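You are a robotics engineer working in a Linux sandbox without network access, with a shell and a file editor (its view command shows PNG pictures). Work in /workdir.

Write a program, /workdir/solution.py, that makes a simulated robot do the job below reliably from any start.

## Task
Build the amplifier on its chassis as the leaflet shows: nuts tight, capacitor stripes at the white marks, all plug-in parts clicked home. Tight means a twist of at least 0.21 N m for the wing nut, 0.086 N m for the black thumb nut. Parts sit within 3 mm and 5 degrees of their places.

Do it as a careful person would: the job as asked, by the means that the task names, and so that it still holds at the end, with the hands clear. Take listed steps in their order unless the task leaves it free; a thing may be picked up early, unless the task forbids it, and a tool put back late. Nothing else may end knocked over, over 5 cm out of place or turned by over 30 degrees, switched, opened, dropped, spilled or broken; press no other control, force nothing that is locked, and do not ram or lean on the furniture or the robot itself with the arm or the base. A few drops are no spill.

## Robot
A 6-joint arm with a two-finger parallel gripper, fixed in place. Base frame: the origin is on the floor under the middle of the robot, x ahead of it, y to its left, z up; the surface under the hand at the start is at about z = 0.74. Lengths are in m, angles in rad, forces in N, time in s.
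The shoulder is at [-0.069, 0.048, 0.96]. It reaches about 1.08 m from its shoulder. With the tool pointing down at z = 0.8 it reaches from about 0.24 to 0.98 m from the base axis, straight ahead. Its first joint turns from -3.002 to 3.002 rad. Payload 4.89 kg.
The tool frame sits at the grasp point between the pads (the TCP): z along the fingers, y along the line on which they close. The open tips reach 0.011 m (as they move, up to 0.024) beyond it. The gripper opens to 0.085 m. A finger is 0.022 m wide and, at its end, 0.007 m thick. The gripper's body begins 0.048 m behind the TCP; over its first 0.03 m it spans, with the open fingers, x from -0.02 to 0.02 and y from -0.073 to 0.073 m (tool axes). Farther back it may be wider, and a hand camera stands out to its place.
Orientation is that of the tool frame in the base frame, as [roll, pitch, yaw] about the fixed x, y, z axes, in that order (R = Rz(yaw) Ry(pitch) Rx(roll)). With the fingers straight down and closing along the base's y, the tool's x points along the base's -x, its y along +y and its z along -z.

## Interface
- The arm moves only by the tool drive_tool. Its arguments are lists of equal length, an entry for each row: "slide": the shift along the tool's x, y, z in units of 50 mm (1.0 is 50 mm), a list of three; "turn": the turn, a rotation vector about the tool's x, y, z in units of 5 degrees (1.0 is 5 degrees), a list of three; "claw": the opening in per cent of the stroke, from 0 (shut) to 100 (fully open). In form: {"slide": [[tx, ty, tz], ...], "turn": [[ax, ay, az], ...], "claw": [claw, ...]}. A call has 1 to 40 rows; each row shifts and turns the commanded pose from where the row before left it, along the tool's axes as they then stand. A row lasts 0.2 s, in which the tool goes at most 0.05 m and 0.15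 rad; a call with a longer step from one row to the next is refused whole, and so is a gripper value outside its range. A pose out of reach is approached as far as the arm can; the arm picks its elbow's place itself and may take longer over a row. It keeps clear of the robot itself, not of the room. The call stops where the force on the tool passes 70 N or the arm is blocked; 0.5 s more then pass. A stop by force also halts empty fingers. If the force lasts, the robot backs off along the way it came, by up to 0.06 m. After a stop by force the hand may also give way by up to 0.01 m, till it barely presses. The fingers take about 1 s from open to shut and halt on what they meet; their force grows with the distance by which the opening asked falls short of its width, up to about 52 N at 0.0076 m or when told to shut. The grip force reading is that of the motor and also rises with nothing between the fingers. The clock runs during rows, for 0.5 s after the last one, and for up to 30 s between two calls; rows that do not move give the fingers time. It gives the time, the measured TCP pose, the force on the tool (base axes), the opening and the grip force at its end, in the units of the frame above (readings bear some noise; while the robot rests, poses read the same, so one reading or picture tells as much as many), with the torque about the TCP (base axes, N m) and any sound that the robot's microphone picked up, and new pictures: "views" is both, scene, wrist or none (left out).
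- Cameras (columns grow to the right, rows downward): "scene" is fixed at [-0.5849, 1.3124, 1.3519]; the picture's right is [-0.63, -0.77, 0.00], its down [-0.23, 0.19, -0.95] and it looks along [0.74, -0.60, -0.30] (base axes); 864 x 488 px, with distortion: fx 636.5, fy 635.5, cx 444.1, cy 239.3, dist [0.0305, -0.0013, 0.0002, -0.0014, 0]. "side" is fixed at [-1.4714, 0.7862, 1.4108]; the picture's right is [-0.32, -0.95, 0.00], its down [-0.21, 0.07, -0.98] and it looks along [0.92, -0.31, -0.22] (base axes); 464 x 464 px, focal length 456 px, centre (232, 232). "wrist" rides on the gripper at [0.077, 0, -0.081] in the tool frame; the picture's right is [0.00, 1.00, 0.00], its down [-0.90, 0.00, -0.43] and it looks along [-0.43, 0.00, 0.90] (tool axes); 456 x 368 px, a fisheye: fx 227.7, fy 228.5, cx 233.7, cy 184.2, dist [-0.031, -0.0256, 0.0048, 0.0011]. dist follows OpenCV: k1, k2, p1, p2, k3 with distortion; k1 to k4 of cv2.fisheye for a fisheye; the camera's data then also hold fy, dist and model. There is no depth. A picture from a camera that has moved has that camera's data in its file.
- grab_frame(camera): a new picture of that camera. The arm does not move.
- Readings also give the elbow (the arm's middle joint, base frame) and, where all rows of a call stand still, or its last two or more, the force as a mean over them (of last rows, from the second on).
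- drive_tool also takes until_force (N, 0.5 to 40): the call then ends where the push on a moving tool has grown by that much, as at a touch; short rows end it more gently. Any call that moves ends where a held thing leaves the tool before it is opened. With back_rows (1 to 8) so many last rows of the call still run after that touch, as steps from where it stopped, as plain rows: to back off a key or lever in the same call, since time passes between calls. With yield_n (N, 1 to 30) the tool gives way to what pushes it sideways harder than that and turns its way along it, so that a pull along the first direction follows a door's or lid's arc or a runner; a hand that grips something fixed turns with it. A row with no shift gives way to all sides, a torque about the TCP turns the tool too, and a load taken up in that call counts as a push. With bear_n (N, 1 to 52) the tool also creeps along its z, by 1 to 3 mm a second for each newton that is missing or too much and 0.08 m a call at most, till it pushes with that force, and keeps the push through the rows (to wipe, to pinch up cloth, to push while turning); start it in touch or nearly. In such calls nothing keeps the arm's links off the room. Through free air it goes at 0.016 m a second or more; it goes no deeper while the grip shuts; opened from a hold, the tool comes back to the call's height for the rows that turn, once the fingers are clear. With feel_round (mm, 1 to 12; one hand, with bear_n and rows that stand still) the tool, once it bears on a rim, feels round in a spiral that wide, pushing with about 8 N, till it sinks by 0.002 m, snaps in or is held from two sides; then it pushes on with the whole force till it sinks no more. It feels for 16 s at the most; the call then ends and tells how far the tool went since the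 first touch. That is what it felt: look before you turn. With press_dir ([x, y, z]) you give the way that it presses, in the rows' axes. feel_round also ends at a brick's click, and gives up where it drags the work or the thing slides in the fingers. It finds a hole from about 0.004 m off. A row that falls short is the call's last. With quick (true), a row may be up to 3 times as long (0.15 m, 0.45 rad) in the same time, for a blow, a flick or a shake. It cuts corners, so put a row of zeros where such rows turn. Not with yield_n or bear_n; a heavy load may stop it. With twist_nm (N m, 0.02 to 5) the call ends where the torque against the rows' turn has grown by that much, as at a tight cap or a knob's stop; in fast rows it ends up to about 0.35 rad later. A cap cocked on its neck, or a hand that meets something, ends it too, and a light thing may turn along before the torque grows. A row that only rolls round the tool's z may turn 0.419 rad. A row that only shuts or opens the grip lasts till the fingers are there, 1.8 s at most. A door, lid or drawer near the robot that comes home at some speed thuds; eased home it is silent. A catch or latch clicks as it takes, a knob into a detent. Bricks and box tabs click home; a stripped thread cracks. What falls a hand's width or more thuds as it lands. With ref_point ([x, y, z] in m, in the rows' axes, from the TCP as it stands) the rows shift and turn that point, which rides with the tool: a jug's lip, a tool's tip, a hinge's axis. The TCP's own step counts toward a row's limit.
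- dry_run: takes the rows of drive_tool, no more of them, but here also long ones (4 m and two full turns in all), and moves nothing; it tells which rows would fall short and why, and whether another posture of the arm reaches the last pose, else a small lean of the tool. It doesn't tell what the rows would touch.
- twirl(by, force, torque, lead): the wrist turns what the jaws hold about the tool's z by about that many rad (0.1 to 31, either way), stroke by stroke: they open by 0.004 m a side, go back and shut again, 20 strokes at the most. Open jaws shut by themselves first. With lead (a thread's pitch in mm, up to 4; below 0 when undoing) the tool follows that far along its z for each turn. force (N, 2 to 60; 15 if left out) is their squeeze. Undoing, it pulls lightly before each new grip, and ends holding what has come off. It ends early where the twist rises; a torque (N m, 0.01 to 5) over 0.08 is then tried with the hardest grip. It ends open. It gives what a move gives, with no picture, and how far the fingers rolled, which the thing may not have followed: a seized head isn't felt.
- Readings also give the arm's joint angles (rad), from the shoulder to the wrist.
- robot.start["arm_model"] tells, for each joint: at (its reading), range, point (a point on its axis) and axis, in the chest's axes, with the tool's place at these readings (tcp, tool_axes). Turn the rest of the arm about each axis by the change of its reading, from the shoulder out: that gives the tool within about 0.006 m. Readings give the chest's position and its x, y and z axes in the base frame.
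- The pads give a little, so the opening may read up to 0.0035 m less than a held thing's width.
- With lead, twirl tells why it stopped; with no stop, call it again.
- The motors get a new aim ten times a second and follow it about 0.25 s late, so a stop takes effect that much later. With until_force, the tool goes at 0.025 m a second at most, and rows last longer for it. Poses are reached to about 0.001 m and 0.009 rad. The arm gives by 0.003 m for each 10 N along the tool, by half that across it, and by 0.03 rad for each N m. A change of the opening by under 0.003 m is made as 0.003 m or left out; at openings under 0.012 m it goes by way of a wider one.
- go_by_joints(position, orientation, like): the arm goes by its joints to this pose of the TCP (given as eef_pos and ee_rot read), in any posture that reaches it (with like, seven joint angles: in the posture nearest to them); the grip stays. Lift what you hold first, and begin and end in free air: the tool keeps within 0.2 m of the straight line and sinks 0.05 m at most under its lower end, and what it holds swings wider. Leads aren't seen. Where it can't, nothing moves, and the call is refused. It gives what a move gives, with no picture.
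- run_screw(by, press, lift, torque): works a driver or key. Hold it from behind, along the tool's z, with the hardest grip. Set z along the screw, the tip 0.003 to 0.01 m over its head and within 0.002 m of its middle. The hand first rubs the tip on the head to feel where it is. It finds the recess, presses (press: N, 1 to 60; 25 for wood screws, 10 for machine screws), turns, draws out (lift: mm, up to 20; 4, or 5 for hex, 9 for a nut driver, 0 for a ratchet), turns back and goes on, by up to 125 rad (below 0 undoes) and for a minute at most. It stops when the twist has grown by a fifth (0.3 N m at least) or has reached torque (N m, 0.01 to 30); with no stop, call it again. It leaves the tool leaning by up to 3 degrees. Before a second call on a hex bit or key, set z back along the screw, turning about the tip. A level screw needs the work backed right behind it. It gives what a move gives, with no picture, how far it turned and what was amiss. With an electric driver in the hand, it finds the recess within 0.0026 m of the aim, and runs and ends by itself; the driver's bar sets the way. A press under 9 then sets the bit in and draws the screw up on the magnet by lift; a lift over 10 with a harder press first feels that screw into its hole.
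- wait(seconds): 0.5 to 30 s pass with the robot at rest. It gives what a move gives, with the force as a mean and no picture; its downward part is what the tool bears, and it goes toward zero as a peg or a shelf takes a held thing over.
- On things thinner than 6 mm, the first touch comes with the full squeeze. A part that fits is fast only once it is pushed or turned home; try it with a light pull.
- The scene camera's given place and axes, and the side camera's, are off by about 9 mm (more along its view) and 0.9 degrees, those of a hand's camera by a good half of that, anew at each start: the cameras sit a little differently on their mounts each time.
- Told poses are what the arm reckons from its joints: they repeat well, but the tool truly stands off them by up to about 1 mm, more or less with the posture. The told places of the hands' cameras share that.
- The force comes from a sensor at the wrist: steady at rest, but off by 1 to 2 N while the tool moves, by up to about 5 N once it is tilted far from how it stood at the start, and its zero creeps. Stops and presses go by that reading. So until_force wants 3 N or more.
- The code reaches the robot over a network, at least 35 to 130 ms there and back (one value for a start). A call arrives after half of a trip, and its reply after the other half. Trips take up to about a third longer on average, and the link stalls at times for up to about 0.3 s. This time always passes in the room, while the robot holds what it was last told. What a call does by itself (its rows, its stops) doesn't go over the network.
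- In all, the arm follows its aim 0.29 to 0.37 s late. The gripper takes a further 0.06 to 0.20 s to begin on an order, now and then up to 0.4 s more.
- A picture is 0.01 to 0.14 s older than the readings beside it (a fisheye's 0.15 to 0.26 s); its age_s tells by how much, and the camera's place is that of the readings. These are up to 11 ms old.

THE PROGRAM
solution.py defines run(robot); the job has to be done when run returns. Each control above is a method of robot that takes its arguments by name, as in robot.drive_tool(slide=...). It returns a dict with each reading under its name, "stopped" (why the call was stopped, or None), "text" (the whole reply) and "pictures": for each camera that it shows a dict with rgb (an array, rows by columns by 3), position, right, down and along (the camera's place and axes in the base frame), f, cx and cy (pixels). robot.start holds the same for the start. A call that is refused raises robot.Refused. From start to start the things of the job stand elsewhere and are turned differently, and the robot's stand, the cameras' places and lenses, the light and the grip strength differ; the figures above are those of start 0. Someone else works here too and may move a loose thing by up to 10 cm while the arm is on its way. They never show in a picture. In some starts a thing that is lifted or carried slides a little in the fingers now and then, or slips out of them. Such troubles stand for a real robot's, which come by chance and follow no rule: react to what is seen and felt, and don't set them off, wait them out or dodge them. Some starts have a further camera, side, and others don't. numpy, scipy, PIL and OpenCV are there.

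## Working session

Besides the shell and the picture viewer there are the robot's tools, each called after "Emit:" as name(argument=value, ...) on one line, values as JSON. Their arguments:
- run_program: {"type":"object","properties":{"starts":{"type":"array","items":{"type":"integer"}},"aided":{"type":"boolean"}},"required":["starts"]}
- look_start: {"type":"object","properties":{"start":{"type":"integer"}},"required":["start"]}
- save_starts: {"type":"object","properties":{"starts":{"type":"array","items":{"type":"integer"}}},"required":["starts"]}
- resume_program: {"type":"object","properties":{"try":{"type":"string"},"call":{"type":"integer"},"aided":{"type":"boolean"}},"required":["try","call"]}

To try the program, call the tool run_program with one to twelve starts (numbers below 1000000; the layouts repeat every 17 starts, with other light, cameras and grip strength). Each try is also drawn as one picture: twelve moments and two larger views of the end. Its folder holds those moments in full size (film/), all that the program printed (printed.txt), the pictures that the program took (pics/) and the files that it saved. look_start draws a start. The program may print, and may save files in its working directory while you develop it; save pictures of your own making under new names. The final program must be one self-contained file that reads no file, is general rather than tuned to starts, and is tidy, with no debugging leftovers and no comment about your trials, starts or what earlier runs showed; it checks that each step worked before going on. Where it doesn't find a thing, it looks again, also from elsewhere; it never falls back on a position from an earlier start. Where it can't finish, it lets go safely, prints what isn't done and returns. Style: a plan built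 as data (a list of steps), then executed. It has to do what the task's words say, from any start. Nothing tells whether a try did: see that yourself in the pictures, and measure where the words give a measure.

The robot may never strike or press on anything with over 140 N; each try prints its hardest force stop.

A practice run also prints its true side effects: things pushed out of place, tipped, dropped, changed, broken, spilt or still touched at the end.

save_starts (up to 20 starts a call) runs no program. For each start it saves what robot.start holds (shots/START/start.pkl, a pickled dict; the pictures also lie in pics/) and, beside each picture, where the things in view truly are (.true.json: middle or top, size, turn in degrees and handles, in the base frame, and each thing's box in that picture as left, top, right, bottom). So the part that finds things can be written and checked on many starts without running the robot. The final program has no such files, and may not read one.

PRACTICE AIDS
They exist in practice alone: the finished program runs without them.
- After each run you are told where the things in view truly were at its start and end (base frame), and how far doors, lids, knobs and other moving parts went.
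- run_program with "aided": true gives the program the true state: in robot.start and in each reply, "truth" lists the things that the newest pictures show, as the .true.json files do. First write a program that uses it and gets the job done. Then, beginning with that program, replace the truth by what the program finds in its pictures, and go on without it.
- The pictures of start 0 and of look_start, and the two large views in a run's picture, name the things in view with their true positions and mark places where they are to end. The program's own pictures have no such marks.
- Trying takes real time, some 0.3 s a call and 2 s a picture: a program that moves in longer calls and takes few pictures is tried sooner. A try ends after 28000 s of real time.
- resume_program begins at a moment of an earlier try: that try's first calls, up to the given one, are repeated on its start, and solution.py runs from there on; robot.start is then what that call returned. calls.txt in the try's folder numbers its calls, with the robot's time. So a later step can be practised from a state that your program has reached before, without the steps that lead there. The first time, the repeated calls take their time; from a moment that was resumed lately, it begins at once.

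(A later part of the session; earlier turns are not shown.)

```bash
cd /workdir && diff -r src_v52 src | head -300
```

```text
diff -r src_v52/p30_models.py src/p30_models.py
85c85
< STRIPE = [(5.8, -2.65), (11.7, -4.7), (12.5, 0), (11.7, 4.7), (5.8, 2.65)]
---
> STRIPE = [(5.8, -2.65), (11.7, -4.85), (12.5, 0), (11.7, 4.85), (5.8, 2.65)]
113c113
<      *[Grip(turn(skew * DEG * Z)[:3, 0], 32, (0, -1.5, 11.5), (0, 1.5, 15.5), least=0.9, cost=2, dip=1.3)
---
>      *[Grip(turn(skew * DEG * Z)[:3, 0], 32, (0, -3.5, 8.5), (0, 3.5, 18.5), least=0.95, cost=2, dip=3.8)
diff -r src_v52/p60_world.py src/p60_world.py
310a311
>         A capacitor goes to its goal with its stripe towards the camera.
313c314,317
<             return next(iter(self.moves(thing, [goal], lean, 10 * DEG)), None)
---
>             moves = self.moves(thing, [goal], lean, 10 * DEG)
>             if thing.kind is CAPACITOR:
>                 moves = [move for move in moves if move.hold[0, 0] > 0.8]
>             return next(iter(moves), None)
341a346,353
>     def way_into_open(self, thing):
>         """The level direction in which least stands round a thing."""
>         ways = np.array([turn(k * 15 * DEG * Z)[:3, 0] for k in range(24)])
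>         foot = np.r_[thing.middle[:2], thing.kind.lowest(thing.pose) + 0.003]
>         rings = foot + np.multiply.outer(np.arange(0.004, thing.kind.radius + 0.035, 0.003), ways)
>         blocked = (self.world.room(rings, 0.0015, [thing]) < 0).mean(0)
>         return ways[(np.maximum(0, ways @ ways.T + 0.3) ** 2 @ blocked).argmin()]
> 
345c357,358
<         tool = tool @ turn(-self.kinematics.joints(tool, -1)[5] * Z)
---
>         if (angles := self.kinematics.joints(tool, -1)) is not None:
>             tool = tool @ turn(-angles[5] * Z)
diff -r src_v52/p80_handler.py src/p80_handler.py
5c5
< # How far a part is expected to sit from where it was gripped, and how far it may slide (tool axes).
---
> # How far a part is expected to sit from where it was gripped, and may slide or spin (tool axes).
7a8
> SPINNING = (0.0015, 0.0003, 0.0005, 0.004, 0.005, 0.3)
47a49,51
>             if thing.fell and thing.merit > kind.sure + 0.25:
>                 self.drag_clear(thing)
>                 raise Setback(f'the {kind.name} lay too hemmed in to be gripped')
112a117,121
>         if part.kind is CAPACITOR:
>             guesses = [expected @ turn(spin * Z) for spin in (-0.5, 0, 0.5)]
>             spun, _ = max((fit_pose([view], part.kind.solids, guess, SPINNING, around, WIDE_TO_FINE, axes)
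>                            for guess in guesses), key=lambda option: option[1])
>             expected = expected @ turn(heading((inverse(expected) @ spun)[:3, 0]) * Z)
140c149
<         """Slides the held part along a level way till it meets a stop, and takes that load off."""
---
>         """Slides a part along a level way till it meets a stop, and takes that load off."""
180,181c189,190
<     def press(self, part, top, limit, step):
<         """Presses with the shut finger tips on a part whose top is to come to a point, till it snaps."""
---
>     def bear_on(self, part, top, limit, step):
>         """Pushes with the shut finger tips on a part, till a little under a point on its top."""
191a201,212
> 
>     def drag_clear(self, part):
>         """Draws a part away from what hems it in, with the tips lightly on its top."""
>         self.bear_on(part, np.r_[part.middle[:2], part.kind.highest(part.pose)], 2.5, 0.001)
>         self.shove(self.planner.way_into_open(part), 0.02, 8)
>         self.withdraw()
>         self.scout.lose_track(part)
>         self.world.things.remove(part)
> 
>     def press(self, part, top, limit, step):
>         """Presses a part whose top is to come to a point, till it snaps."""
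>         self.bear_on(part, top, limit, step)
diff -r src_v52/p90_job.py src/p90_job.py
193c193
<     def attempt(self, action, *arguments, times=6):
---
>     def attempt(self, action, *arguments, times=10):
```

Emit:
run_program(starts=[136,139,140,143,145,146,147,148,150,151,152,154], aided=false)

```text
start 136: the program ran to its end; ended at 2927 s after 1530 calls; force stops 0; side effects: none; picture: runs/075_start136/film.png
truly, at the start (base frame, m): rubber pad middle [0.188, 0.711, 0.762], turned -45.0 degrees; ring transformer middle [0.245, 0.638, 0.755], turned -162.0 degrees; clamp disc middle [0.249, 0.772, 0.762], turned -45.0 degrees; green main board middle [0.842, 0.391, 0.753], turned -62.0 degrees; wing nut middle [0.322, 0.713, 0.746], turned 117.0 degrees; black thumb nut middle [0.174, 0.502, 0.748], turned 6.0 degrees; black thumb nut middle [0.165, 0.828, 0.748], turned 57.0 degrees; white ceramic fuse middle [0.72, 0.173, 0.753], turned -44.0 degrees; white ceramic fuse middle [0.742, 0.196, 0.753], turned -44.0 degrees; yellow fuse cover middle [0.662, 0.101, 0.749], turned 117.0 degrees; blue relay middle [0.267, 0.927, 0.746], turned -96.0 degrees; striped capacitor middle [0.643, 0.248, 0.752], turned 25.0 degrees; striped capacitor middle [0.765, 0.268, 0.752], turned -144.0 degrees; red amplifier card middle [0.336, 0.428, 0.747], turned 20.0 degrees; red amplifier card middle [0.557, 0.215, 0.747], turned -19.0 degrees; blue control board middle [0.298, 0.273, 0.755], turned -132.0 degrees
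truly, at the end (base frame, m): rubber pad middle [0.367, 0.607, 0.75], turned -32.0 degrees; ring transformer middle [0.367, 0.607, 0.767], turned -178.0 degrees; clamp disc middle [0.368, 0.607, 0.784], turned -60.0 degrees; green main board middle [0.484, 0.49, 0.773], turned -45.0 degrees; wing nut middle [0.368, 0.606, 0.794], turned -101.0 degrees; black thumb nut middle [0.459, 0.6, 0.772], turned -59.0 degrees; black thumb nut middle [0.509, 0.378, 0.772], turned -20.0 degrees; yellow fuse cover middle [0.416, 0.515, 0.772], turned 45.0 degrees; blue relay middle [0.457, 0.556, 0.776], turned -45.0 degrees; striped capacitor middle [0.445, 0.472, 0.782], turned -44.0 degrees; striped capacitor middle [0.502, 0.528, 0.782], turned -44.0 degrees; red amplifier card middle [0.556, 0.46, 0.784], turned -45.0 degrees; red amplifier card middle [0.529, 0.487, 0.784], turned -45.0 degrees; blue control board middle [0.492, 0.433, 0.778], turned -45.0 degrees; grey ribbed knob middle [0.496, 0.429, 0.792], turned 39.0 degrees; grey ribbed knob middle [0.478, 0.447, 0.792], turned -86.0 degrees
Done: rubber pad on the bolt.
Done: ring transformer on the pad.
Done: clamp disc on the transformer.
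Done: wing nut.
Done: main board on the studs.
Done: back thumb nut.
Done: front thumb nut.
Done: back fuse.
Done: front fuse.
Done: relay.
Done: fuse cover.
Done: back capacitor.
Done: front capacitor.
Done: left amplifier card.
Done: right amplifier card.
Done: control board.
Done: left grey knob.
Done: middle grey knob.
Done: orange knob.
The amplifier is built.

start 139: the program ran to its end; ended at 2802 s after 1413 calls; force stops 0; side effects: none; picture: runs/075_start139/film.png
truly, at the start (base frame, m): rubber pad middle [0.489, 0.307, 0.762], turned -111.0 degrees; ring transformer middle [0.647, 0.182, 0.755], turned -93.0 degrees; clamp disc middle [0.57, 0.276, 0.762], turned -111.0 degrees; green main board middle [0.736, -0.478, 0.753], turned 89.0 degrees; wing nut middle [0.484, 0.179, 0.746], turned 107.0 degrees; black thumb nut middle [0.315, 0.367, 0.748], turned -108.0 degrees; black thumb nut middle [0.392, 0.389, 0.748], turned 93.0 degrees; white ceramic fuse middle [0.346, -0.523, 0.753], turned -51.0 degrees; white ceramic fuse middle [0.371, -0.503, 0.753], turned -51.0 degrees; yellow fuse cover middle [0.616, -0.277, 0.749], turned 13.0 degrees; blue relay middle [0.356, 0.182, 0.746], turned 15.0 degrees; striped capacitor middle [0.424, -0.391, 0.752], turned 122.0 degrees; striped capacitor middle [0.717, -0.24, 0.752], turned 43.0 degrees; red amplifier card middle [0.4, -0.124, 0.747], turned -25.0 degrees; red amplifier card middle [0.384, -0.205, 0.747], turned -110.0 degrees; blue control board middle [0.565, -0.468, 0.755], turned -77.0 degrees
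truly, at the end (base frame, m): rubber pad middle [0.538, 0.068, 0.75], turned -175.0 degrees; ring transformer middle [0.539, 0.068, 0.767], turned -93.0 degrees; clamp disc middle [0.539, 0.068, 0.784], turned -142.0 degrees; green main board middle [0.539, -0.096, 0.773], turned -90.0 degrees; wing nut middle [0.538, 0.068, 0.794], turned 38.0 degrees; black thumb nut middle [0.6, 0.0, 0.772], turned 109.0 degrees; black thumb nut middle [0.478, -0.193, 0.772], turned -176.0 degrees; yellow fuse cover middle [0.509, -0.031, 0.772], turned 0.0 degrees; blue relay middle [0.567, -0.03, 0.776], turned 90.0 degrees; striped capacitor middle [0.579, -0.081, 0.782], turned -91.0 degrees; striped capacitor middle [0.499, -0.082, 0.782], turned -91.0 degrees; red amplifier card middle [0.569, -0.13, 0.784], turned -90.0 degrees; red amplifier card middle [0.569, -0.168, 0.784], turned -90.0 degrees; blue control board middle [0.505, -0.143, 0.778], turned -90.0 degrees; grey ribbed knob middle [0.505, -0.148, 0.792], turned 22.0 degrees; grey ribbed knob middle [0.505, -0.123, 0.792], turned 158.0 degrees
Done: rubber pad on the bolt.
Done: ring transformer on the pad.
Done: clamp disc on the transformer.
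Done: wing nut.
Done: main board on the studs.
Done: back thumb nut.
Done: front thumb nut.
Done: back fuse.
Done: front fuse.
Done: relay.
Done: fuse cover.
Done: back capacitor.
Done: front capacitor.
Done: left amplifier card.
Done: right amplifier card.
Done: control board.
Done: left grey knob.
Done: middle grey knob.
Done: orange knob.
The amplifier is built.

start 140: the program ran to its end; ended at 2716 s after 1417 calls; force stops 0; side effects: none; picture: runs/075_start140/film.png
truly, at the start (base frame, m): rubber pad middle [0.274, 0.678, 0.762], turned -25.0 degrees; ring transformer middle [0.203, 0.608, 0.755], turned 113.0 degrees; clamp disc middle [0.31, 0.756, 0.762], turned -25.0 degrees; green main board middle [0.956, 0.499, 0.753], turned 10.0 degrees; wing nut middle [0.284, 0.834, 0.746], turned 4.0 degrees; black thumb nut middle [0.096, 0.652, 0.748], turned -140.0 degrees; black thumb nut middle [0.144, 0.723, 0.748], turned 135.0 degrees; yellow fuse cover middle [0.888, 0.202, 0.749], turned -19.0 degrees; blue relay middle [0.32, 0.623, 0.746], turned -147.0 degrees; striped capacitor middle [0.816, 0.33, 0.76], turned 8.0 degrees; striped capacitor middle [0.767, 0.293, 0.76], turned -80.0 degrees; red amplifier card middle [0.384, 0.494, 0.747], turned 174.0 degrees; red amplifier card middle [0.701, 0.317, 0.75], turned 42.0 degrees; blue control board middle [0.741, 0.391, 0.755], turned -35.0 degrees; grey ribbed knob middle [0.431, 0.219, 0.748], turned 91.0 degrees; grey ribbed knob middle [0.551, 0.252, 0.748], turned -53.0 degrees
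truly, at the end (base frame, m): rubber pad middle [0.439, 0.606, 0.75], turned 7.0 degrees; ring transformer middle [0.439, 0.605, 0.767], turned 98.0 degrees; clamp disc middle [0.44, 0.605, 0.784], turned -40.0 degrees; green main board middle [0.556, 0.489, 0.773], turned -45.0 degrees; wing nut middle [0.439, 0.606, 0.794], turned 69.0 degrees; black thumb nut middle [0.531, 0.6, 0.772], turned 176.0 degrees; black thumb nut middle [0.581, 0.378, 0.772], turned 86.0 degrees; yellow fuse cover middle [0.488, 0.514, 0.772], turned -45.0 degrees; blue relay middle [0.529, 0.555, 0.776], turned -45.0 degrees; striped capacitor middle [0.574, 0.527, 0.782], turned -44.0 degrees; striped capacitor middle [0.517, 0.471, 0.782], turned -45.0 degrees; red amplifier card middle [0.628, 0.459, 0.784], turned -45.0 degrees; red amplifier card middle [0.601, 0.486, 0.784], turned -45.0 degrees; blue control board middle [0.564, 0.432, 0.778], turned -45.0 degrees; grey ribbed knob middle [0.55, 0.446, 0.792], turned 70.0 degrees; grey ribbed knob middle [0.568, 0.428, 0.792], turned -83.0 degrees
Done: rubber pad on the bolt.
Done: ring transformer on the pad.
Done: clamp disc on the transformer.
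Done: wing nut.
Done: main board on the studs.
Done: back thumb nut.
Done: front thumb nut.
Done: back fuse.
Done: front fuse.
Done: relay.
Done: fuse cover.
Done: back capacitor.
Done: front capacitor.
Done: left amplifier card.
Done: right amplifier card.
Done: control board.
Done: left grey knob.
Done: middle grey knob.
Done: orange knob.
The amplifier is built.

start 143: the program ran to its end; ended at 2684 s after 1405 calls; force stops 0; side effects: none; picture: runs/075_start143/film.png
truly, at the start (base frame, m): rubber pad middle [0.198, 0.728, 0.762], turned -49.0 degrees; ring transformer middle [0.23, 0.638, 0.755], turned 131.0 degrees; clamp disc middle [0.263, 0.784, 0.762], turned -49.0 degrees; green main board middle [0.832, 0.457, 0.753], turned -106.0 degrees; wing nut middle [0.372, 0.769, 0.746], turned -34.0 degrees; black thumb nut middle [0.126, 0.504, 0.748], turned -163.0 degrees; black thumb nut middle [0.101, 0.739, 0.748], turned 63.0 degrees; yellow fuse cover middle [0.894, 0.154, 0.749], turned 165.0 degrees; blue relay middle [0.319, 0.728, 0.746], turned -157.0 degrees; striped capacitor middle [0.746, 0.212, 0.752], turned 111.0 degrees; striped capacitor middle [0.69, 0.296, 0.752], turned 28.0 degrees; red amplifier card middle [0.444, 0.344, 0.747], turned -153.0 degrees; red amplifier card middle [0.378, 0.393, 0.747], turned -62.0 degrees; blue control board middle [0.497, 0.167, 0.755], turned -170.0 degrees; grey ribbed knob middle [0.399, 0.252, 0.748], turned 157.0 degrees; grey ribbed knob middle [0.64, 0.415, 0.748], turned -166.0 degrees
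truly, at the end (base frame, m): rubber pad middle [0.368, 0.607, 0.75], turned -41.0 degrees; ring transformer middle [0.367, 0.607, 0.767], turned 116.0 degrees; clamp disc middle [0.367, 0.607, 0.784], turned -63.0 degrees; green main board middle [0.484, 0.49, 0.773], turned -45.0 degrees; wing nut middle [0.368, 0.606, 0.794], turned -102.0 degrees; black thumb nut middle [0.459, 0.6, 0.772], turned -17.0 degrees; black thumb nut middle [0.509, 0.378, 0.772], turned 70.0 degrees; yellow fuse cover middle [0.416, 0.516, 0.772], turned 45.0 degrees; blue relay middle [0.457, 0.557, 0.776], turned -45.0 degrees; striped capacitor middle [0.445, 0.472, 0.782], turned -45.0 degrees; striped capacitor middle [0.502, 0.529, 0.782], turned -45.0 degrees; red amplifier card middle [0.529, 0.487, 0.784], turned -45.0 degrees; red amplifier card middle [0.556, 0.46, 0.784], turned -45.0 degrees; blue control board middle [0.492, 0.433, 0.778], turned -45.0 degrees; grey ribbed knob middle [0.478, 0.448, 0.792], turned 142.0 degrees; grey ribbed knob middle [0.496, 0.43, 0.792], turned 146.0 degrees
Done: rubber pad on the bolt.
Done: ring transformer on the pad.
Done: clamp disc on the transformer.
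Done: wing nut.
Done: main board on the studs.
Done: back thumb nut.
Done: front thumb nut.
Done: back fuse.
Done: front fuse.
Done: relay.
Done: fuse cover.
Done: back capacitor.
Done: front capacitor.
Done: left amplifier card.
Done: right amplifier card.
Done: control board.
Done: left grey knob.
Done: middle grey knob.
Done: orange knob.
The amplifier is built.

start 145: the program ran to its end; ended at 3055 s after 1485 calls; force stops 0; side effects: none; picture: runs/075_start145/film.png
truly, at the start (base frame, m): rubber pad middle [0.267, 0.622, 0.762], turned -41.0 degrees; ring transformer middle [0.368, 0.606, 0.755], turned -39.0 degrees; clamp disc middle [0.323, 0.688, 0.762], turned -41.0 degrees; green main board middle [0.858, 0.402, 0.753], turned 60.0 degrees; wing nut middle [0.424, 0.708, 0.746], turned 61.0 degrees; black thumb nut middle [0.167, 0.438, 0.748], turned -31.0 degrees; black thumb nut middle [0.235, 0.739, 0.748], turned -93.0 degrees; yellow fuse cover middle [0.475, 0.105, 0.749], turned 75.0 degrees; blue relay middle [0.127, 0.511, 0.746], turned -4.0 degrees; striped capacitor middle [0.768, 0.085, 0.752], turned 55.0 degrees; striped capacitor middle [0.754, 0.267, 0.752], turned -124.0 degrees; red amplifier card middle [0.963, 0.263, 0.747], turned -57.0 degrees; red amplifier card middle [0.528, 0.206, 0.747], turned 63.0 degrees; blue control board middle [0.437, 0.26, 0.755], turned -161.0 degrees; grey ribbed knob middle [0.725, 0.127, 0.748], turned -52.0 degrees; grey ribbed knob middle [0.819, -0.004, 0.748], turned 176.0 degrees
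truly, at the end (base frame, m): rubber pad middle [0.439, 0.534, 0.75], turned -105.0 degrees; ring transformer middle [0.438, 0.535, 0.767], turned -39.0 degrees; clamp disc middle [0.439, 0.535, 0.784], turned -56.0 degrees; green main board middle [0.555, 0.418, 0.773], turned -45.0 degrees; wing nut middle [0.439, 0.535, 0.794], turned -83.0 degrees; black thumb nut middle [0.531, 0.529, 0.772], turned -37.0 degrees; black thumb nut middle [0.58, 0.307, 0.772], turned 118.0 degrees; yellow fuse cover middle [0.487, 0.444, 0.772], turned 45.0 degrees; blue relay middle [0.529, 0.485, 0.776], turned -45.0 degrees; striped capacitor middle [0.516, 0.401, 0.783], turned -47.0 degrees; striped capacitor middle [0.573, 0.457, 0.782], turned -46.0 degrees; red amplifier card middle [0.6, 0.416, 0.784], turned -45.0 degrees; red amplifier card middle [0.627, 0.389, 0.784], turned -45.0 degrees; blue control board middle [0.564, 0.362, 0.778], turned -45.0 degrees; grey ribbed knob middle [0.55, 0.376, 0.792], turned -53.0 degrees; grey ribbed knob middle [0.567, 0.358, 0.792], turned -154.0 degrees
Done: rubber pad on the bolt.
Done: ring transformer on the pad.
Done: clamp disc on the transformer.
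Done: wing nut.
Done: main board on the studs.
Done: back thumb nut.
Done: front thumb nut.
Done: back fuse.
Done: front fuse.
Done: relay.
Done: fuse cover.
Setback: the capacitor does not lie as it did.
Done: back capacitor.
Done: front capacitor.
Done: left amplifier card.
Done: right amplifier card.
Done: control board.
Done: left grey knob.
Done: middle grey knob.
Done: orange knob.
The amplifier is built.

start 146: the program ran to its end; ended at 2846 s after 1478 calls; force stops 0; side effects: none; picture: runs/075_start146/film.png
truly, at the start (base frame, m): rubber pad middle [0.111, 0.675, 0.762], turned -41.0 degrees; ring transformer middle [0.252, 0.64, 0.755], turned -37.0 degrees; clamp disc middle [0.168, 0.739, 0.762], turned -41.0 degrees; green main board middle [0.836, 0.477, 0.753], turned -37.0 degrees; wing nut middle [0.449, 0.685, 0.746], turned -109.0 degrees; black thumb nut middle [0.229, 0.507, 0.748], turned -153.0 degrees; black thumb nut middle [-0.009, 0.621, 0.748], turned 144.0 degrees; yellow fuse cover middle [0.804, 0.228, 0.749], turned -153.0 degrees; blue relay middle [0.131, 0.87, 0.746], turned -165.0 degrees; striped capacitor middle [0.713, 0.182, 0.752], turned 77.0 degrees; striped capacitor middle [0.651, 0.435, 0.752], turned 32.0 degrees; red amplifier card middle [0.503, 0.201, 0.747], turned -33.0 degrees; red amplifier card middle [0.463, 0.253, 0.747], turned 83.0 degrees; blue control board middle [0.616, 0.362, 0.755], turned 92.0 degrees; grey ribbed knob middle [0.688, 0.132, 0.748], turned -33.0 degrees; grey ribbed knob middle [0.85, 0.187, 0.748], turned -128.0 degrees
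truly, at the end (base frame, m): rubber pad middle [0.334, 0.571, 0.75], turned -29.0 degrees; ring transformer middle [0.334, 0.571, 0.767], turned -52.0 degrees; clamp disc middle [0.334, 0.572, 0.784], turned -72.0 degrees; green main board middle [0.45, 0.455, 0.773], turned -45.0 degrees; wing nut middle [0.333, 0.571, 0.794], turned 75.0 degrees; black thumb nut middle [0.425, 0.565, 0.772], turned 101.0 degrees; black thumb nut middle [0.475, 0.343, 0.772], turned 21.0 degrees; yellow fuse cover middle [0.382, 0.48, 0.772], turned 135.0 degrees; blue relay middle [0.423, 0.521, 0.776], turned 135.0 degrees; striped capacitor middle [0.468, 0.494, 0.783], turned -45.0 degrees; striped capacitor middle [0.411, 0.437, 0.782], turned -46.0 degrees; red amplifier card middle [0.522, 0.425, 0.784], turned -45.0 degrees; red amplifier card middle [0.495, 0.452, 0.784], turned -45.0 degrees; blue control board middle [0.458, 0.398, 0.778], turned -45.0 degrees; grey ribbed knob middle [0.462, 0.395, 0.792], turned -42.0 degrees; grey ribbed knob middle [0.444, 0.412, 0.792], turned -128.0 degrees
Done: rubber pad on the bolt.
Done: ring transformer on the pad.
Done: clamp disc on the transformer.
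Done: wing nut.
Done: main board on the studs.
Done: back thumb nut.
Done: front thumb nut.
Done: back fuse.
Done: front fuse.
Done: relay.
Done: fuse cover.
Done: back capacitor.
Done: front capacitor.
Done: left amplifier card.
Done: right amplifier card.
Done: control board.
Done: left grey knob.
Done: middle grey knob.
Done: orange knob.
The amplifier is built.

start 147: the program ran to its end; ended at 2802 s after 1438 calls; force stops 0; side effects: none; picture: runs/075_start147/film.png
truly, at the start (base frame, m): rubber pad middle [0.23, 0.688, 0.762], turned -33.0 degrees; ring transformer middle [0.35, 0.393, 0.755], turned -19.0 degrees; clamp disc middle [0.277, 0.76, 0.762], turned -33.0 degrees; green main board middle [0.885, 0.45, 0.753], turned 165.0 degrees; wing nut middle [0.299, 0.626, 0.748], turned -40.0 degrees; black thumb nut middle [0.106, 0.68, 0.748], turned 133.0 degrees; black thumb nut middle [0.199, 0.796, 0.748], turned -76.0 degrees; white ceramic fuse middle [0.724, 0.159, 0.753], turned -39.0 degrees; white ceramic fuse middle [0.744, 0.184, 0.753], turned -39.0 degrees; yellow fuse cover middle [0.768, 0.024, 0.749], turned -132.0 degrees; blue relay middle [0.228, 0.584, 0.746], turned 36.0 degrees; striped capacitor middle [0.673, 0.021, 0.752], turned -141.0 degrees; striped capacitor middle [0.752, 0.264, 0.752], turned 137.0 degrees; red amplifier card middle [0.865, 0.136, 0.747], turned -42.0 degrees; red amplifier card middle [0.806, 0.259, 0.747], turned 0.0 degrees; blue control board middle [0.437, 0.18, 0.755], turned 98.0 degrees
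truly, at the end (base frame, m): rubber pad middle [0.404, 0.572, 0.75], turned -19.0 degrees; ring transformer middle [0.403, 0.572, 0.767], turned -20.0 degrees; clamp disc middle [0.403, 0.572, 0.784], turned -50.0 degrees; green main board middle [0.52, 0.455, 0.773], turned -45.0 degrees; wing nut middle [0.404, 0.571, 0.794], turned -87.0 degrees; black thumb nut middle [0.545, 0.343, 0.772], turned -127.0 degrees; black thumb nut middle [0.496, 0.566, 0.772], turned 109.0 degrees; yellow fuse cover middle [0.453, 0.48, 0.772], turned -135.0 degrees; blue relay middle [0.494, 0.521, 0.776], turned -45.0 degrees; striped capacitor middle [0.481, 0.437, 0.783], turned -45.0 degrees; striped capacitor middle [0.538, 0.494, 0.782], turned -45.0 degrees; red amplifier card middle [0.592, 0.425, 0.784], turned -45.0 degrees; red amplifier card middle [0.565, 0.452, 0.784], turned -46.0 degrees; blue control board middle [0.529, 0.398, 0.778], turned -45.0 degrees; grey ribbed knob middle [0.532, 0.395, 0.792], turned -154.0 degrees; grey ribbed knob middle [0.514, 0.412, 0.792], turned 171.0 degrees
Done: rubber pad on the bolt.
Done: ring transformer on the pad.
Done: clamp disc on the transformer.
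Done: wing nut.
Done: main board on the studs.
Done: back thumb nut.
Done: front thumb nut.
Done: back fuse.
Done: front fuse.
Done: relay.
Done: fuse cover.
Done: back capacitor.
Done: front capacitor.
Done: left amplifier card.
Done: right amplifier card.
Done: control board.
Done: left grey knob.
Done: middle grey knob.
Done: orange knob.
The amplifier is built.

start 148: the program ran to its end; ended at 3494 s after 1653 calls; force stops 0; side effects: none; picture: runs/075_start148/film.png
truly, at the start (base frame, m): rubber pad middle [0.112, 0.638, 0.762], turned -59.0 degrees; ring transformer middle [0.263, 0.284, 0.755], turned 4.0 degrees; clamp disc middle [0.185, 0.683, 0.762], turned -59.0 degrees; green main board middle [0.795, 0.31, 0.753], turned -138.0 degrees; wing nut middle [0.406, 0.635, 0.746], turned 20.0 degrees; black thumb nut middle [0.211, 0.613, 0.748], turned 51.0 degrees; black thumb nut middle [0.268, 0.642, 0.748], turned -63.0 degrees; yellow fuse cover middle [0.733, 0.069, 0.749], turned -32.0 degrees; blue relay middle [0.262, 0.744, 0.746], turned -146.0 degrees; striped capacitor middle [0.518, 0.077, 0.752], turned -62.0 degrees; striped capacitor middle [0.596, 0.1, 0.752], turned 71.0 degrees; red amplifier card middle [0.249, 0.4, 0.747], turned 43.0 degrees; red amplifier card middle [0.681, 0.222, 0.747], turned 6.0 degrees; blue control board middle [0.657, 0.347, 0.755], turned -137.0 degrees; orange ribbed knob middle [0.471, 0.16, 0.748], turned 85.0 degrees; card rest middle [0.552, 0.21, 0.752], turned -45.0 degrees
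truly, at the end (base frame, m): rubber pad middle [0.334, 0.501, 0.75], turned -45.0 degrees; ring transformer middle [0.333, 0.5, 0.767], turned 35.0 degrees; clamp disc middle [0.333, 0.5, 0.784], turned -90.0 degrees; green main board middle [0.45, 0.384, 0.773], turned -45.0 degrees; wing nut middle [0.333, 0.5, 0.794], turned -87.0 degrees; black thumb nut middle [0.425, 0.495, 0.772], turned 12.0 degrees; black thumb nut middle [0.475, 0.273, 0.772], turned 78.0 degrees; yellow fuse cover middle [0.383, 0.409, 0.772], turned -45.0 degrees; blue relay middle [0.424, 0.45, 0.776], turned -45.0 degrees; striped capacitor middle [0.412, 0.366, 0.782], turned -45.0 degrees; striped capacitor middle [0.468, 0.422, 0.782], turned -44.0 degrees; red amplifier card middle [0.495, 0.381, 0.784], turned -46.0 degrees; red amplifier card middle [0.522, 0.354, 0.784], turned -45.0 degrees; blue control board middle [0.459, 0.327, 0.778], turned -45.0 degrees; grey ribbed knob middle [0.445, 0.341, 0.792], turned 69.0 degrees; grey ribbed knob middle [0.462, 0.324, 0.792], turned 51.0 degrees
Done: rubber pad on the bolt.
Done: ring transformer on the pad.
Done: clamp disc on the transformer.
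Done: wing nut.
Done: main board on the studs.
Done: back thumb nut.
Done: front thumb nut.
Done: back fuse.
Done: front fuse.
Done: relay.
Done: fuse cover.
Done: back capacitor.
Done: front capacitor.
Setback: the arm stopped: stopped in row 4: the held thing left the tool; the commanded pose is now the measured one.
Done: left amplifier card.
Done: right amplifier card.
Setback: the arm stopped: stopped in row 7: the held thing left the tool; the commanded pose is now the measured one.
Done: control board.
Done: left grey knob.
Done: middle grey knob.
Done: orange knob.
The amplifier is built.

start 150: the program ran to its end; ended at 2838 s after 1497 calls; force stops 0; side effects: none; picture: runs/075_start150/film.png
truly, at the start (base frame, m): rubber pad middle [0.12, 0.582, 0.762], turned -44.0 degrees; ring transformer middle [0.29, 0.796, 0.755], turned -180.0 degrees; clamp disc middle [0.18, 0.645, 0.762], turned -44.0 degrees; green main board middle [0.818, 0.35, 0.753], turned -158.0 degrees; wing nut middle [0.163, 0.494, 0.746], turned 69.0 degrees; black thumb nut middle [0.068, 0.616, 0.748], turned -27.0 degrees; black thumb nut middle [0.197, 0.768, 0.75], turned -11.0 degrees; yellow fuse cover middle [0.717, 0.189, 0.749], turned 146.0 degrees; blue relay middle [0.237, 0.682, 0.746], turned -168.0 degrees; striped capacitor middle [0.61, 0.002, 0.752], turned 173.0 degrees; striped capacitor middle [0.56, 0.066, 0.752], turned 68.0 degrees; red amplifier card middle [0.289, 0.326, 0.747], turned -86.0 degrees; red amplifier card middle [0.543, 0.485, 0.747], turned -39.0 degrees; blue control board middle [0.329, 0.211, 0.755], turned 129.0 degrees; grey ribbed knob middle [0.555, -0.104, 0.748], turned 76.0 degrees; grey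 ribbed knob middle [0.446, 0.196, 0.748], turned 103.0 degrees
truly, at the end (base frame, m): rubber pad middle [0.332, 0.5, 0.75], turned -32.0 degrees; ring transformer middle [0.332, 0.501, 0.767], turned 165.0 degrees; clamp disc middle [0.332, 0.501, 0.784], turned -143.0 degrees; green main board middle [0.449, 0.383, 0.773], turned -45.0 degrees; wing nut middle [0.332, 0.5, 0.794], turned -82.0 degrees; black thumb nut middle [0.473, 0.272, 0.772], turned 115.0 degrees; black thumb nut middle [0.424, 0.494, 0.772], turned -99.0 degrees; yellow fuse cover middle [0.381, 0.409, 0.772], turned 134.0 degrees; blue relay middle [0.422, 0.45, 0.776], turned -46.0 degrees; striped capacitor middle [0.466, 0.422, 0.782], turned -46.0 degrees; striped capacitor middle [0.41, 0.366, 0.782], turned -46.0 degrees; red amplifier card middle [0.52, 0.353, 0.784], turned -46.0 degrees; red amplifier card middle [0.494, 0.38, 0.784], turned -45.0 degrees; blue control board middle [0.457, 0.326, 0.778], turned -45.0 degrees; grey ribbed knob middle [0.443, 0.341, 0.792], turned 110.0 degrees; grey ribbed knob middle [0.46, 0.323, 0.792], turned 52.0 degrees
Done: rubber pad on the bolt.
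Done: ring transformer on the pad.
Setback: the arm stopped: stopped in row 5: the held thing left the tool; the commanded pose is now the measured one.
Done: clamp disc on the transformer.
Done: wing nut.
Setback: the arm stopped: stopped in row 3: the held thing left the tool; the commanded pose is now the measured one.
Done: main board on the studs.
Done: back thumb nut.
Done: front thumb nut.
Done: back fuse.
Done: front fuse.
Done: relay.
Done: fuse cover.
Done: back capacitor.
Done: front capacitor.
Done: left amplifier card.
Done: right amplifier card.
Done: control board.
Done: left grey knob.
Setback: the arm stopped: stopped in row 4: the held thing left the tool; the commanded pose is now the measured one.
Done: middle grey knob.
Done: orange knob.
The amplifier is built.

start 151: the program ran to its end; ended at 3923 s after 1983 calls; force stops 0; side effects: none; picture: runs/075_start151/film.png
truly, at the start (base frame, m): rubber pad middle [0.185, 0.609, 0.762], turned -41.0 degrees; ring transformer middle [0.261, 0.787, 0.755], turned 78.0 degrees; clamp disc middle [0.242, 0.673, 0.762], turned -41.0 degrees; green main board middle [0.862, 0.278, 0.753], turned 36.0 degrees; wing nut middle [0.413, 0.607, 0.746], turned 8.0 degrees; black thumb nut middle [0.13, 0.555, 0.748], turned -15.0 degrees; black thumb nut middle [0.157, 0.713, 0.748], turned -172.0 degrees; yellow fuse cover middle [0.686, 0.186, 0.749], turned -51.0 degrees; blue relay middle [0.059, 0.477, 0.746], turned 30.0 degrees; striped capacitor middle [0.38, 0.13, 0.752], turned 136.0 degrees; striped capacitor middle [0.588, 0.054, 0.752], turned 65.0 degrees; red amplifier card middle [0.597, 0.44, 0.747], turned -85.0 degrees; red amplifier card middle [0.723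, 0.386, 0.747], turned -145.0 degrees; blue control board middle [0.535, 0.482, 0.755], turned 144.0 degrees; grey ribbed knob middle [0.5, 0.12, 0.748], turned 61.0 degrees; grey ribbed knob middle [0.612, 0.317, 0.748], turned -100.0 degrees
truly, at the end (base frame, m): rubber pad middle [0.333, 0.499, 0.75], turned -15.0 degrees; ring transformer middle [0.333, 0.5, 0.767], turned 62.0 degrees; clamp disc middle [0.333, 0.499, 0.784], turned -58.0 degrees; green main board middle [0.449, 0.382, 0.773], turned -45.0 degrees; wing nut middle [0.333, 0.5, 0.794], turned 104.0 degrees; black thumb nut middle [0.474, 0.272, 0.772], turned -67.0 degrees; black thumb nut middle [0.425, 0.494, 0.772], turned 58.0 degrees; white ceramic fuse middle [0.389, 0.416, 0.772], turned -45.0 degrees; white ceramic fuse middle [0.373, 0.4, 0.772], turned -45.0 degrees; yellow fuse cover middle [0.7, 0.258, 0.749], turned 90.0 degrees; blue relay middle [0.422, 0.449, 0.776], turned -45.0 degrees; striped capacitor middle [0.38, 0.13, 0.752], turned 136.0 degrees; striped capacitor middle [0.588, 0.054, 0.752], turned 65.0 degrees; red amplifier card middle [0.597, 0.44, 0.747], turned -85.0 degrees; red amplifier card middle [0.723, 0.386, 0.747], turned -145.0 degrees; blue control board middle [0.535, 0.482, 0.755], turned 144.0 degrees
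Done: rubber pad on the bolt.
Done: ring transformer on the pad.
Done: clamp disc on the transformer.
Done: wing nut.
Done: main board on the studs.
Done: back thumb nut.
Done: front thumb nut.
Done: back fuse.
Done: front fuse.
Done: relay.
Setback: the arm stopped: stopped in row 4: the held thing left the tool; the commanded pose is now the measured one.
Setback: the arm stopped: stopped in row 6: the held thing left the tool; the commanded pose is now the measured one.
Setback: the arm stopped: stopped in row 32: the held thing left the tool; the commanded pose is now the measured one.
Setback: the fuse cover stopped 13.9 mm over its seat.
Setback: the fuse cover stopped 14.0 mm over its seat.
Setback: the fuse cover stopped 13.6 mm over its seat.
Setback: the fuse cover stopped 13.7 mm over its seat.
Setback: the fuse cover cannot be taken so that it fits.
Setback: the fuse cover cannot be taken so that it fits.
Setback: the fuse cover stopped 13.9 mm over its seat.
Not done: fuse cover, back capacitor, front capacitor, left amplifier card, right amplifier card, control board, left grey knob, middle grey knob, orange knob.

start 152: the program ran to its end; ended at 2630 s after 1396 calls; force stops 0; side effects: none; picture: runs/075_start152/film.png
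truly, at the start (base frame, m): rubber pad middle [0.464, 0.326, 0.762], turned -92.0 degrees; ring transformer middle [0.383, -0.145, 0.755], turned -95.0 degrees; clamp disc middle [0.55, 0.324, 0.762], turned -92.0 degrees; green main board middle [0.812, -0.285, 0.753], turned 175.0 degrees; wing nut middle [0.674, 0.129, 0.746], turned 108.0 degrees; black thumb nut middle [0.296, 0.348, 0.748], turned 165.0 degrees; black thumb nut middle [0.624, 0.276, 0.75], turned -118.0 degrees; white ceramic fuse middle [0.477, -0.469, 0.753], turned -83.0 degrees; white ceramic fuse middle [0.508, -0.465, 0.753], turned -83.0 degrees; yellow fuse cover middle [0.718, -0.478, 0.749], turned -133.0 degrees; blue relay middle [0.682, 0.204, 0.746], turned 138.0 degrees; striped capacitor middle [0.397, -0.306, 0.752], turned -23.0 degrees; striped capacitor middle [0.611, -0.283, 0.752], turned 16.0 degrees; red amplifier card middle [0.408, 0.017, 0.747], turned -111.0 degrees; red amplifier card middle [0.675, -0.158, 0.747], turned -6.0 degrees; blue control board middle [0.509, -0.377, 0.755], turned -26.0 degrees
truly, at the end (base frame, m): rubber pad middle [0.54, 0.118, 0.75], turned -153.0 degrees; ring transformer middle [0.539, 0.118, 0.767], turned -49.0 degrees; clamp disc middle [0.539, 0.118, 0.784], turned -105.0 degrees; green main board middle [0.539, -0.047, 0.773], turned -90.0 degrees; wing nut middle [0.539, 0.118, 0.794], turned 34.0 degrees; black thumb nut middle [0.6, 0.049, 0.772], turned 111.0 degrees; black thumb nut middle [0.478, -0.143, 0.772], turned 142.0 degrees; yellow fuse cover middle [0.509, 0.018, 0.772], turned -180.0 degrees; blue relay middle [0.567, 0.019, 0.776], turned -90.0 degrees; striped capacitor middle [0.499, -0.033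, 0.782], turned -91.0 degrees; striped capacitor middle [0.579, -0.032, 0.782], turned -91.0 degrees; red amplifier card middle [0.569, -0.119, 0.784], turned -89.0 degrees; red amplifier card middle [0.569, -0.081, 0.784], turned -89.0 degrees; blue control board middle [0.505, -0.094, 0.778], turned -90.0 degrees; grey ribbed knob middle [0.505, -0.074, 0.792], turned -157.0 degrees; grey ribbed knob middle [0.505, -0.099, 0.792], turned 112.0 degrees
Done: rubber pad on the bolt.
Done: ring transformer on the pad.
Done: clamp disc on the transformer.
Done: wing nut.
Done: main board on the studs.
Done: back thumb nut.
Done: front thumb nut.
Done: back fuse.
Done: front fuse.
Done: relay.
Done: fuse cover.
Done: back capacitor.
Done: front capacitor.
Done: left amplifier card.
Done: right amplifier card.
Done: control board.
Done: left grey knob.
Done: middle grey knob.
Done: orange knob.
The amplifier is built.

start 154: the program ran to its end; ended at 3019 s after 1569 calls; force stops 0; side effects: none; picture: runs/075_start154/film.png
truly, at the start (base frame, m): rubber pad middle [0.301, 0.594, 0.762], turned -54.0 degrees; ring transformer middle [0.352, 0.395, 0.755], turned -1.0 degrees; clamp disc middle [0.371, 0.645, 0.762], turned -54.0 degrees; green main board middle [0.985, 0.293, 0.753], turned 98.0 degrees; wing nut middle [0.439, 0.622, 0.746], turned 25.0 degrees; black thumb nut middle [0.286, 0.523, 0.748], turned -171.0 degrees; black thumb nut middle [0.188, 0.499, 0.748], turned -159.0 degrees; yellow fuse cover middle [0.556, 0.229, 0.749], turned 11.0 degrees; blue relay middle [0.371, 0.539, 0.746], turned 98.0 degrees; striped capacitor middle [0.768, 0.152, 0.752], turned 40.0 degrees; striped capacitor middle [0.784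, 0.216, 0.752], turned -96.0 degrees; red amplifier card middle [0.727, 0.266, 0.747], turned 141.0 degrees; red amplifier card middle [0.477, 0.274, 0.747], turned 97.0 degrees; blue control board middle [0.612, -0.007, 0.755], turned -30.0 degrees; grey ribbed knob middle [0.896, 0.117, 0.748], turned 97.0 degrees; grey ribbed knob middle [0.868, 0.087, 0.748], turned 3.0 degrees
truly, at the end (base frame, m): rubber pad middle [0.473, 0.501, 0.75], turned -115.0 degrees; ring transformer middle [0.473, 0.5, 0.767], turned -2.0 degrees; clamp disc middle [0.472, 0.501, 0.784], turned -66.0 degrees; green main board middle [0.589, 0.384, 0.773], turned -45.0 degrees; wing nut middle [0.473, 0.5, 0.794], turned -101.0 degrees; black thumb nut middle [0.613, 0.272, 0.772], turned 53.0 degrees; black thumb nut middle [0.565, 0.494, 0.772], turned -6.0 degrees; yellow fuse cover middle [0.521, 0.409, 0.772], turned -45.0 degrees; blue relay middle [0.563, 0.45, 0.776], turned -45.0 degrees; striped capacitor middle [0.55, 0.366, 0.782], turned -44.0 degrees; striped capacitor middle [0.607, 0.422, 0.782], turned -45.0 degrees; red amplifier card middle [0.634, 0.381, 0.784], turned -45.0 degrees; red amplifier card middle [0.661, 0.354, 0.784], turned -45.0 degrees; blue control board middle [0.597, 0.327, 0.778], turned -45.0 degrees; grey ribbed knob middle [0.601, 0.323, 0.792], turned 97.0 degrees; grey ribbed knob middle [0.583, 0.341, 0.792], turned 3.0 degrees
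Done: rubber pad on the bolt.
Done: ring transformer on the pad.
Done: clamp disc on the transformer.
Done: wing nut.
Setback: the main board stopped 3.9 mm over its seat.
Done: main board on the studs.
Done: back thumb nut.
Done: front thumb nut.
Done: back fuse.
Done: front fuse.
Done: relay.
Done: fuse cover.
Done: back capacitor.
Done: front capacitor.
Done: left amplifier card.
Done: right amplifier card.
Done: control board.
Done: left grey knob.
Setback: the grey knob stopped -1.1 mm over its seat.
Done: middle grey knob.
Done: orange knob.
The amplifier is built.
```

```bash
cd /workdir && ls runs/075_start151 && ls runs/075_start151/pics | wc -l && grep -n -i "left the tool\|thud\|click" runs/075_start151/calls.txt | cut -c1-220 | tail -30; sed -n 1,5p runs/075_start151/calls.txt | cut -c1-300
```

```text
calls.txt
film
film.png
pics
printed.txt
solution.py
614
1 0.8 s drive_tool
2 4.7 s drive_tool
3 4.7 s grab_frame
4 7.6 s drive_tool
5 7.7 s grab_frame
```

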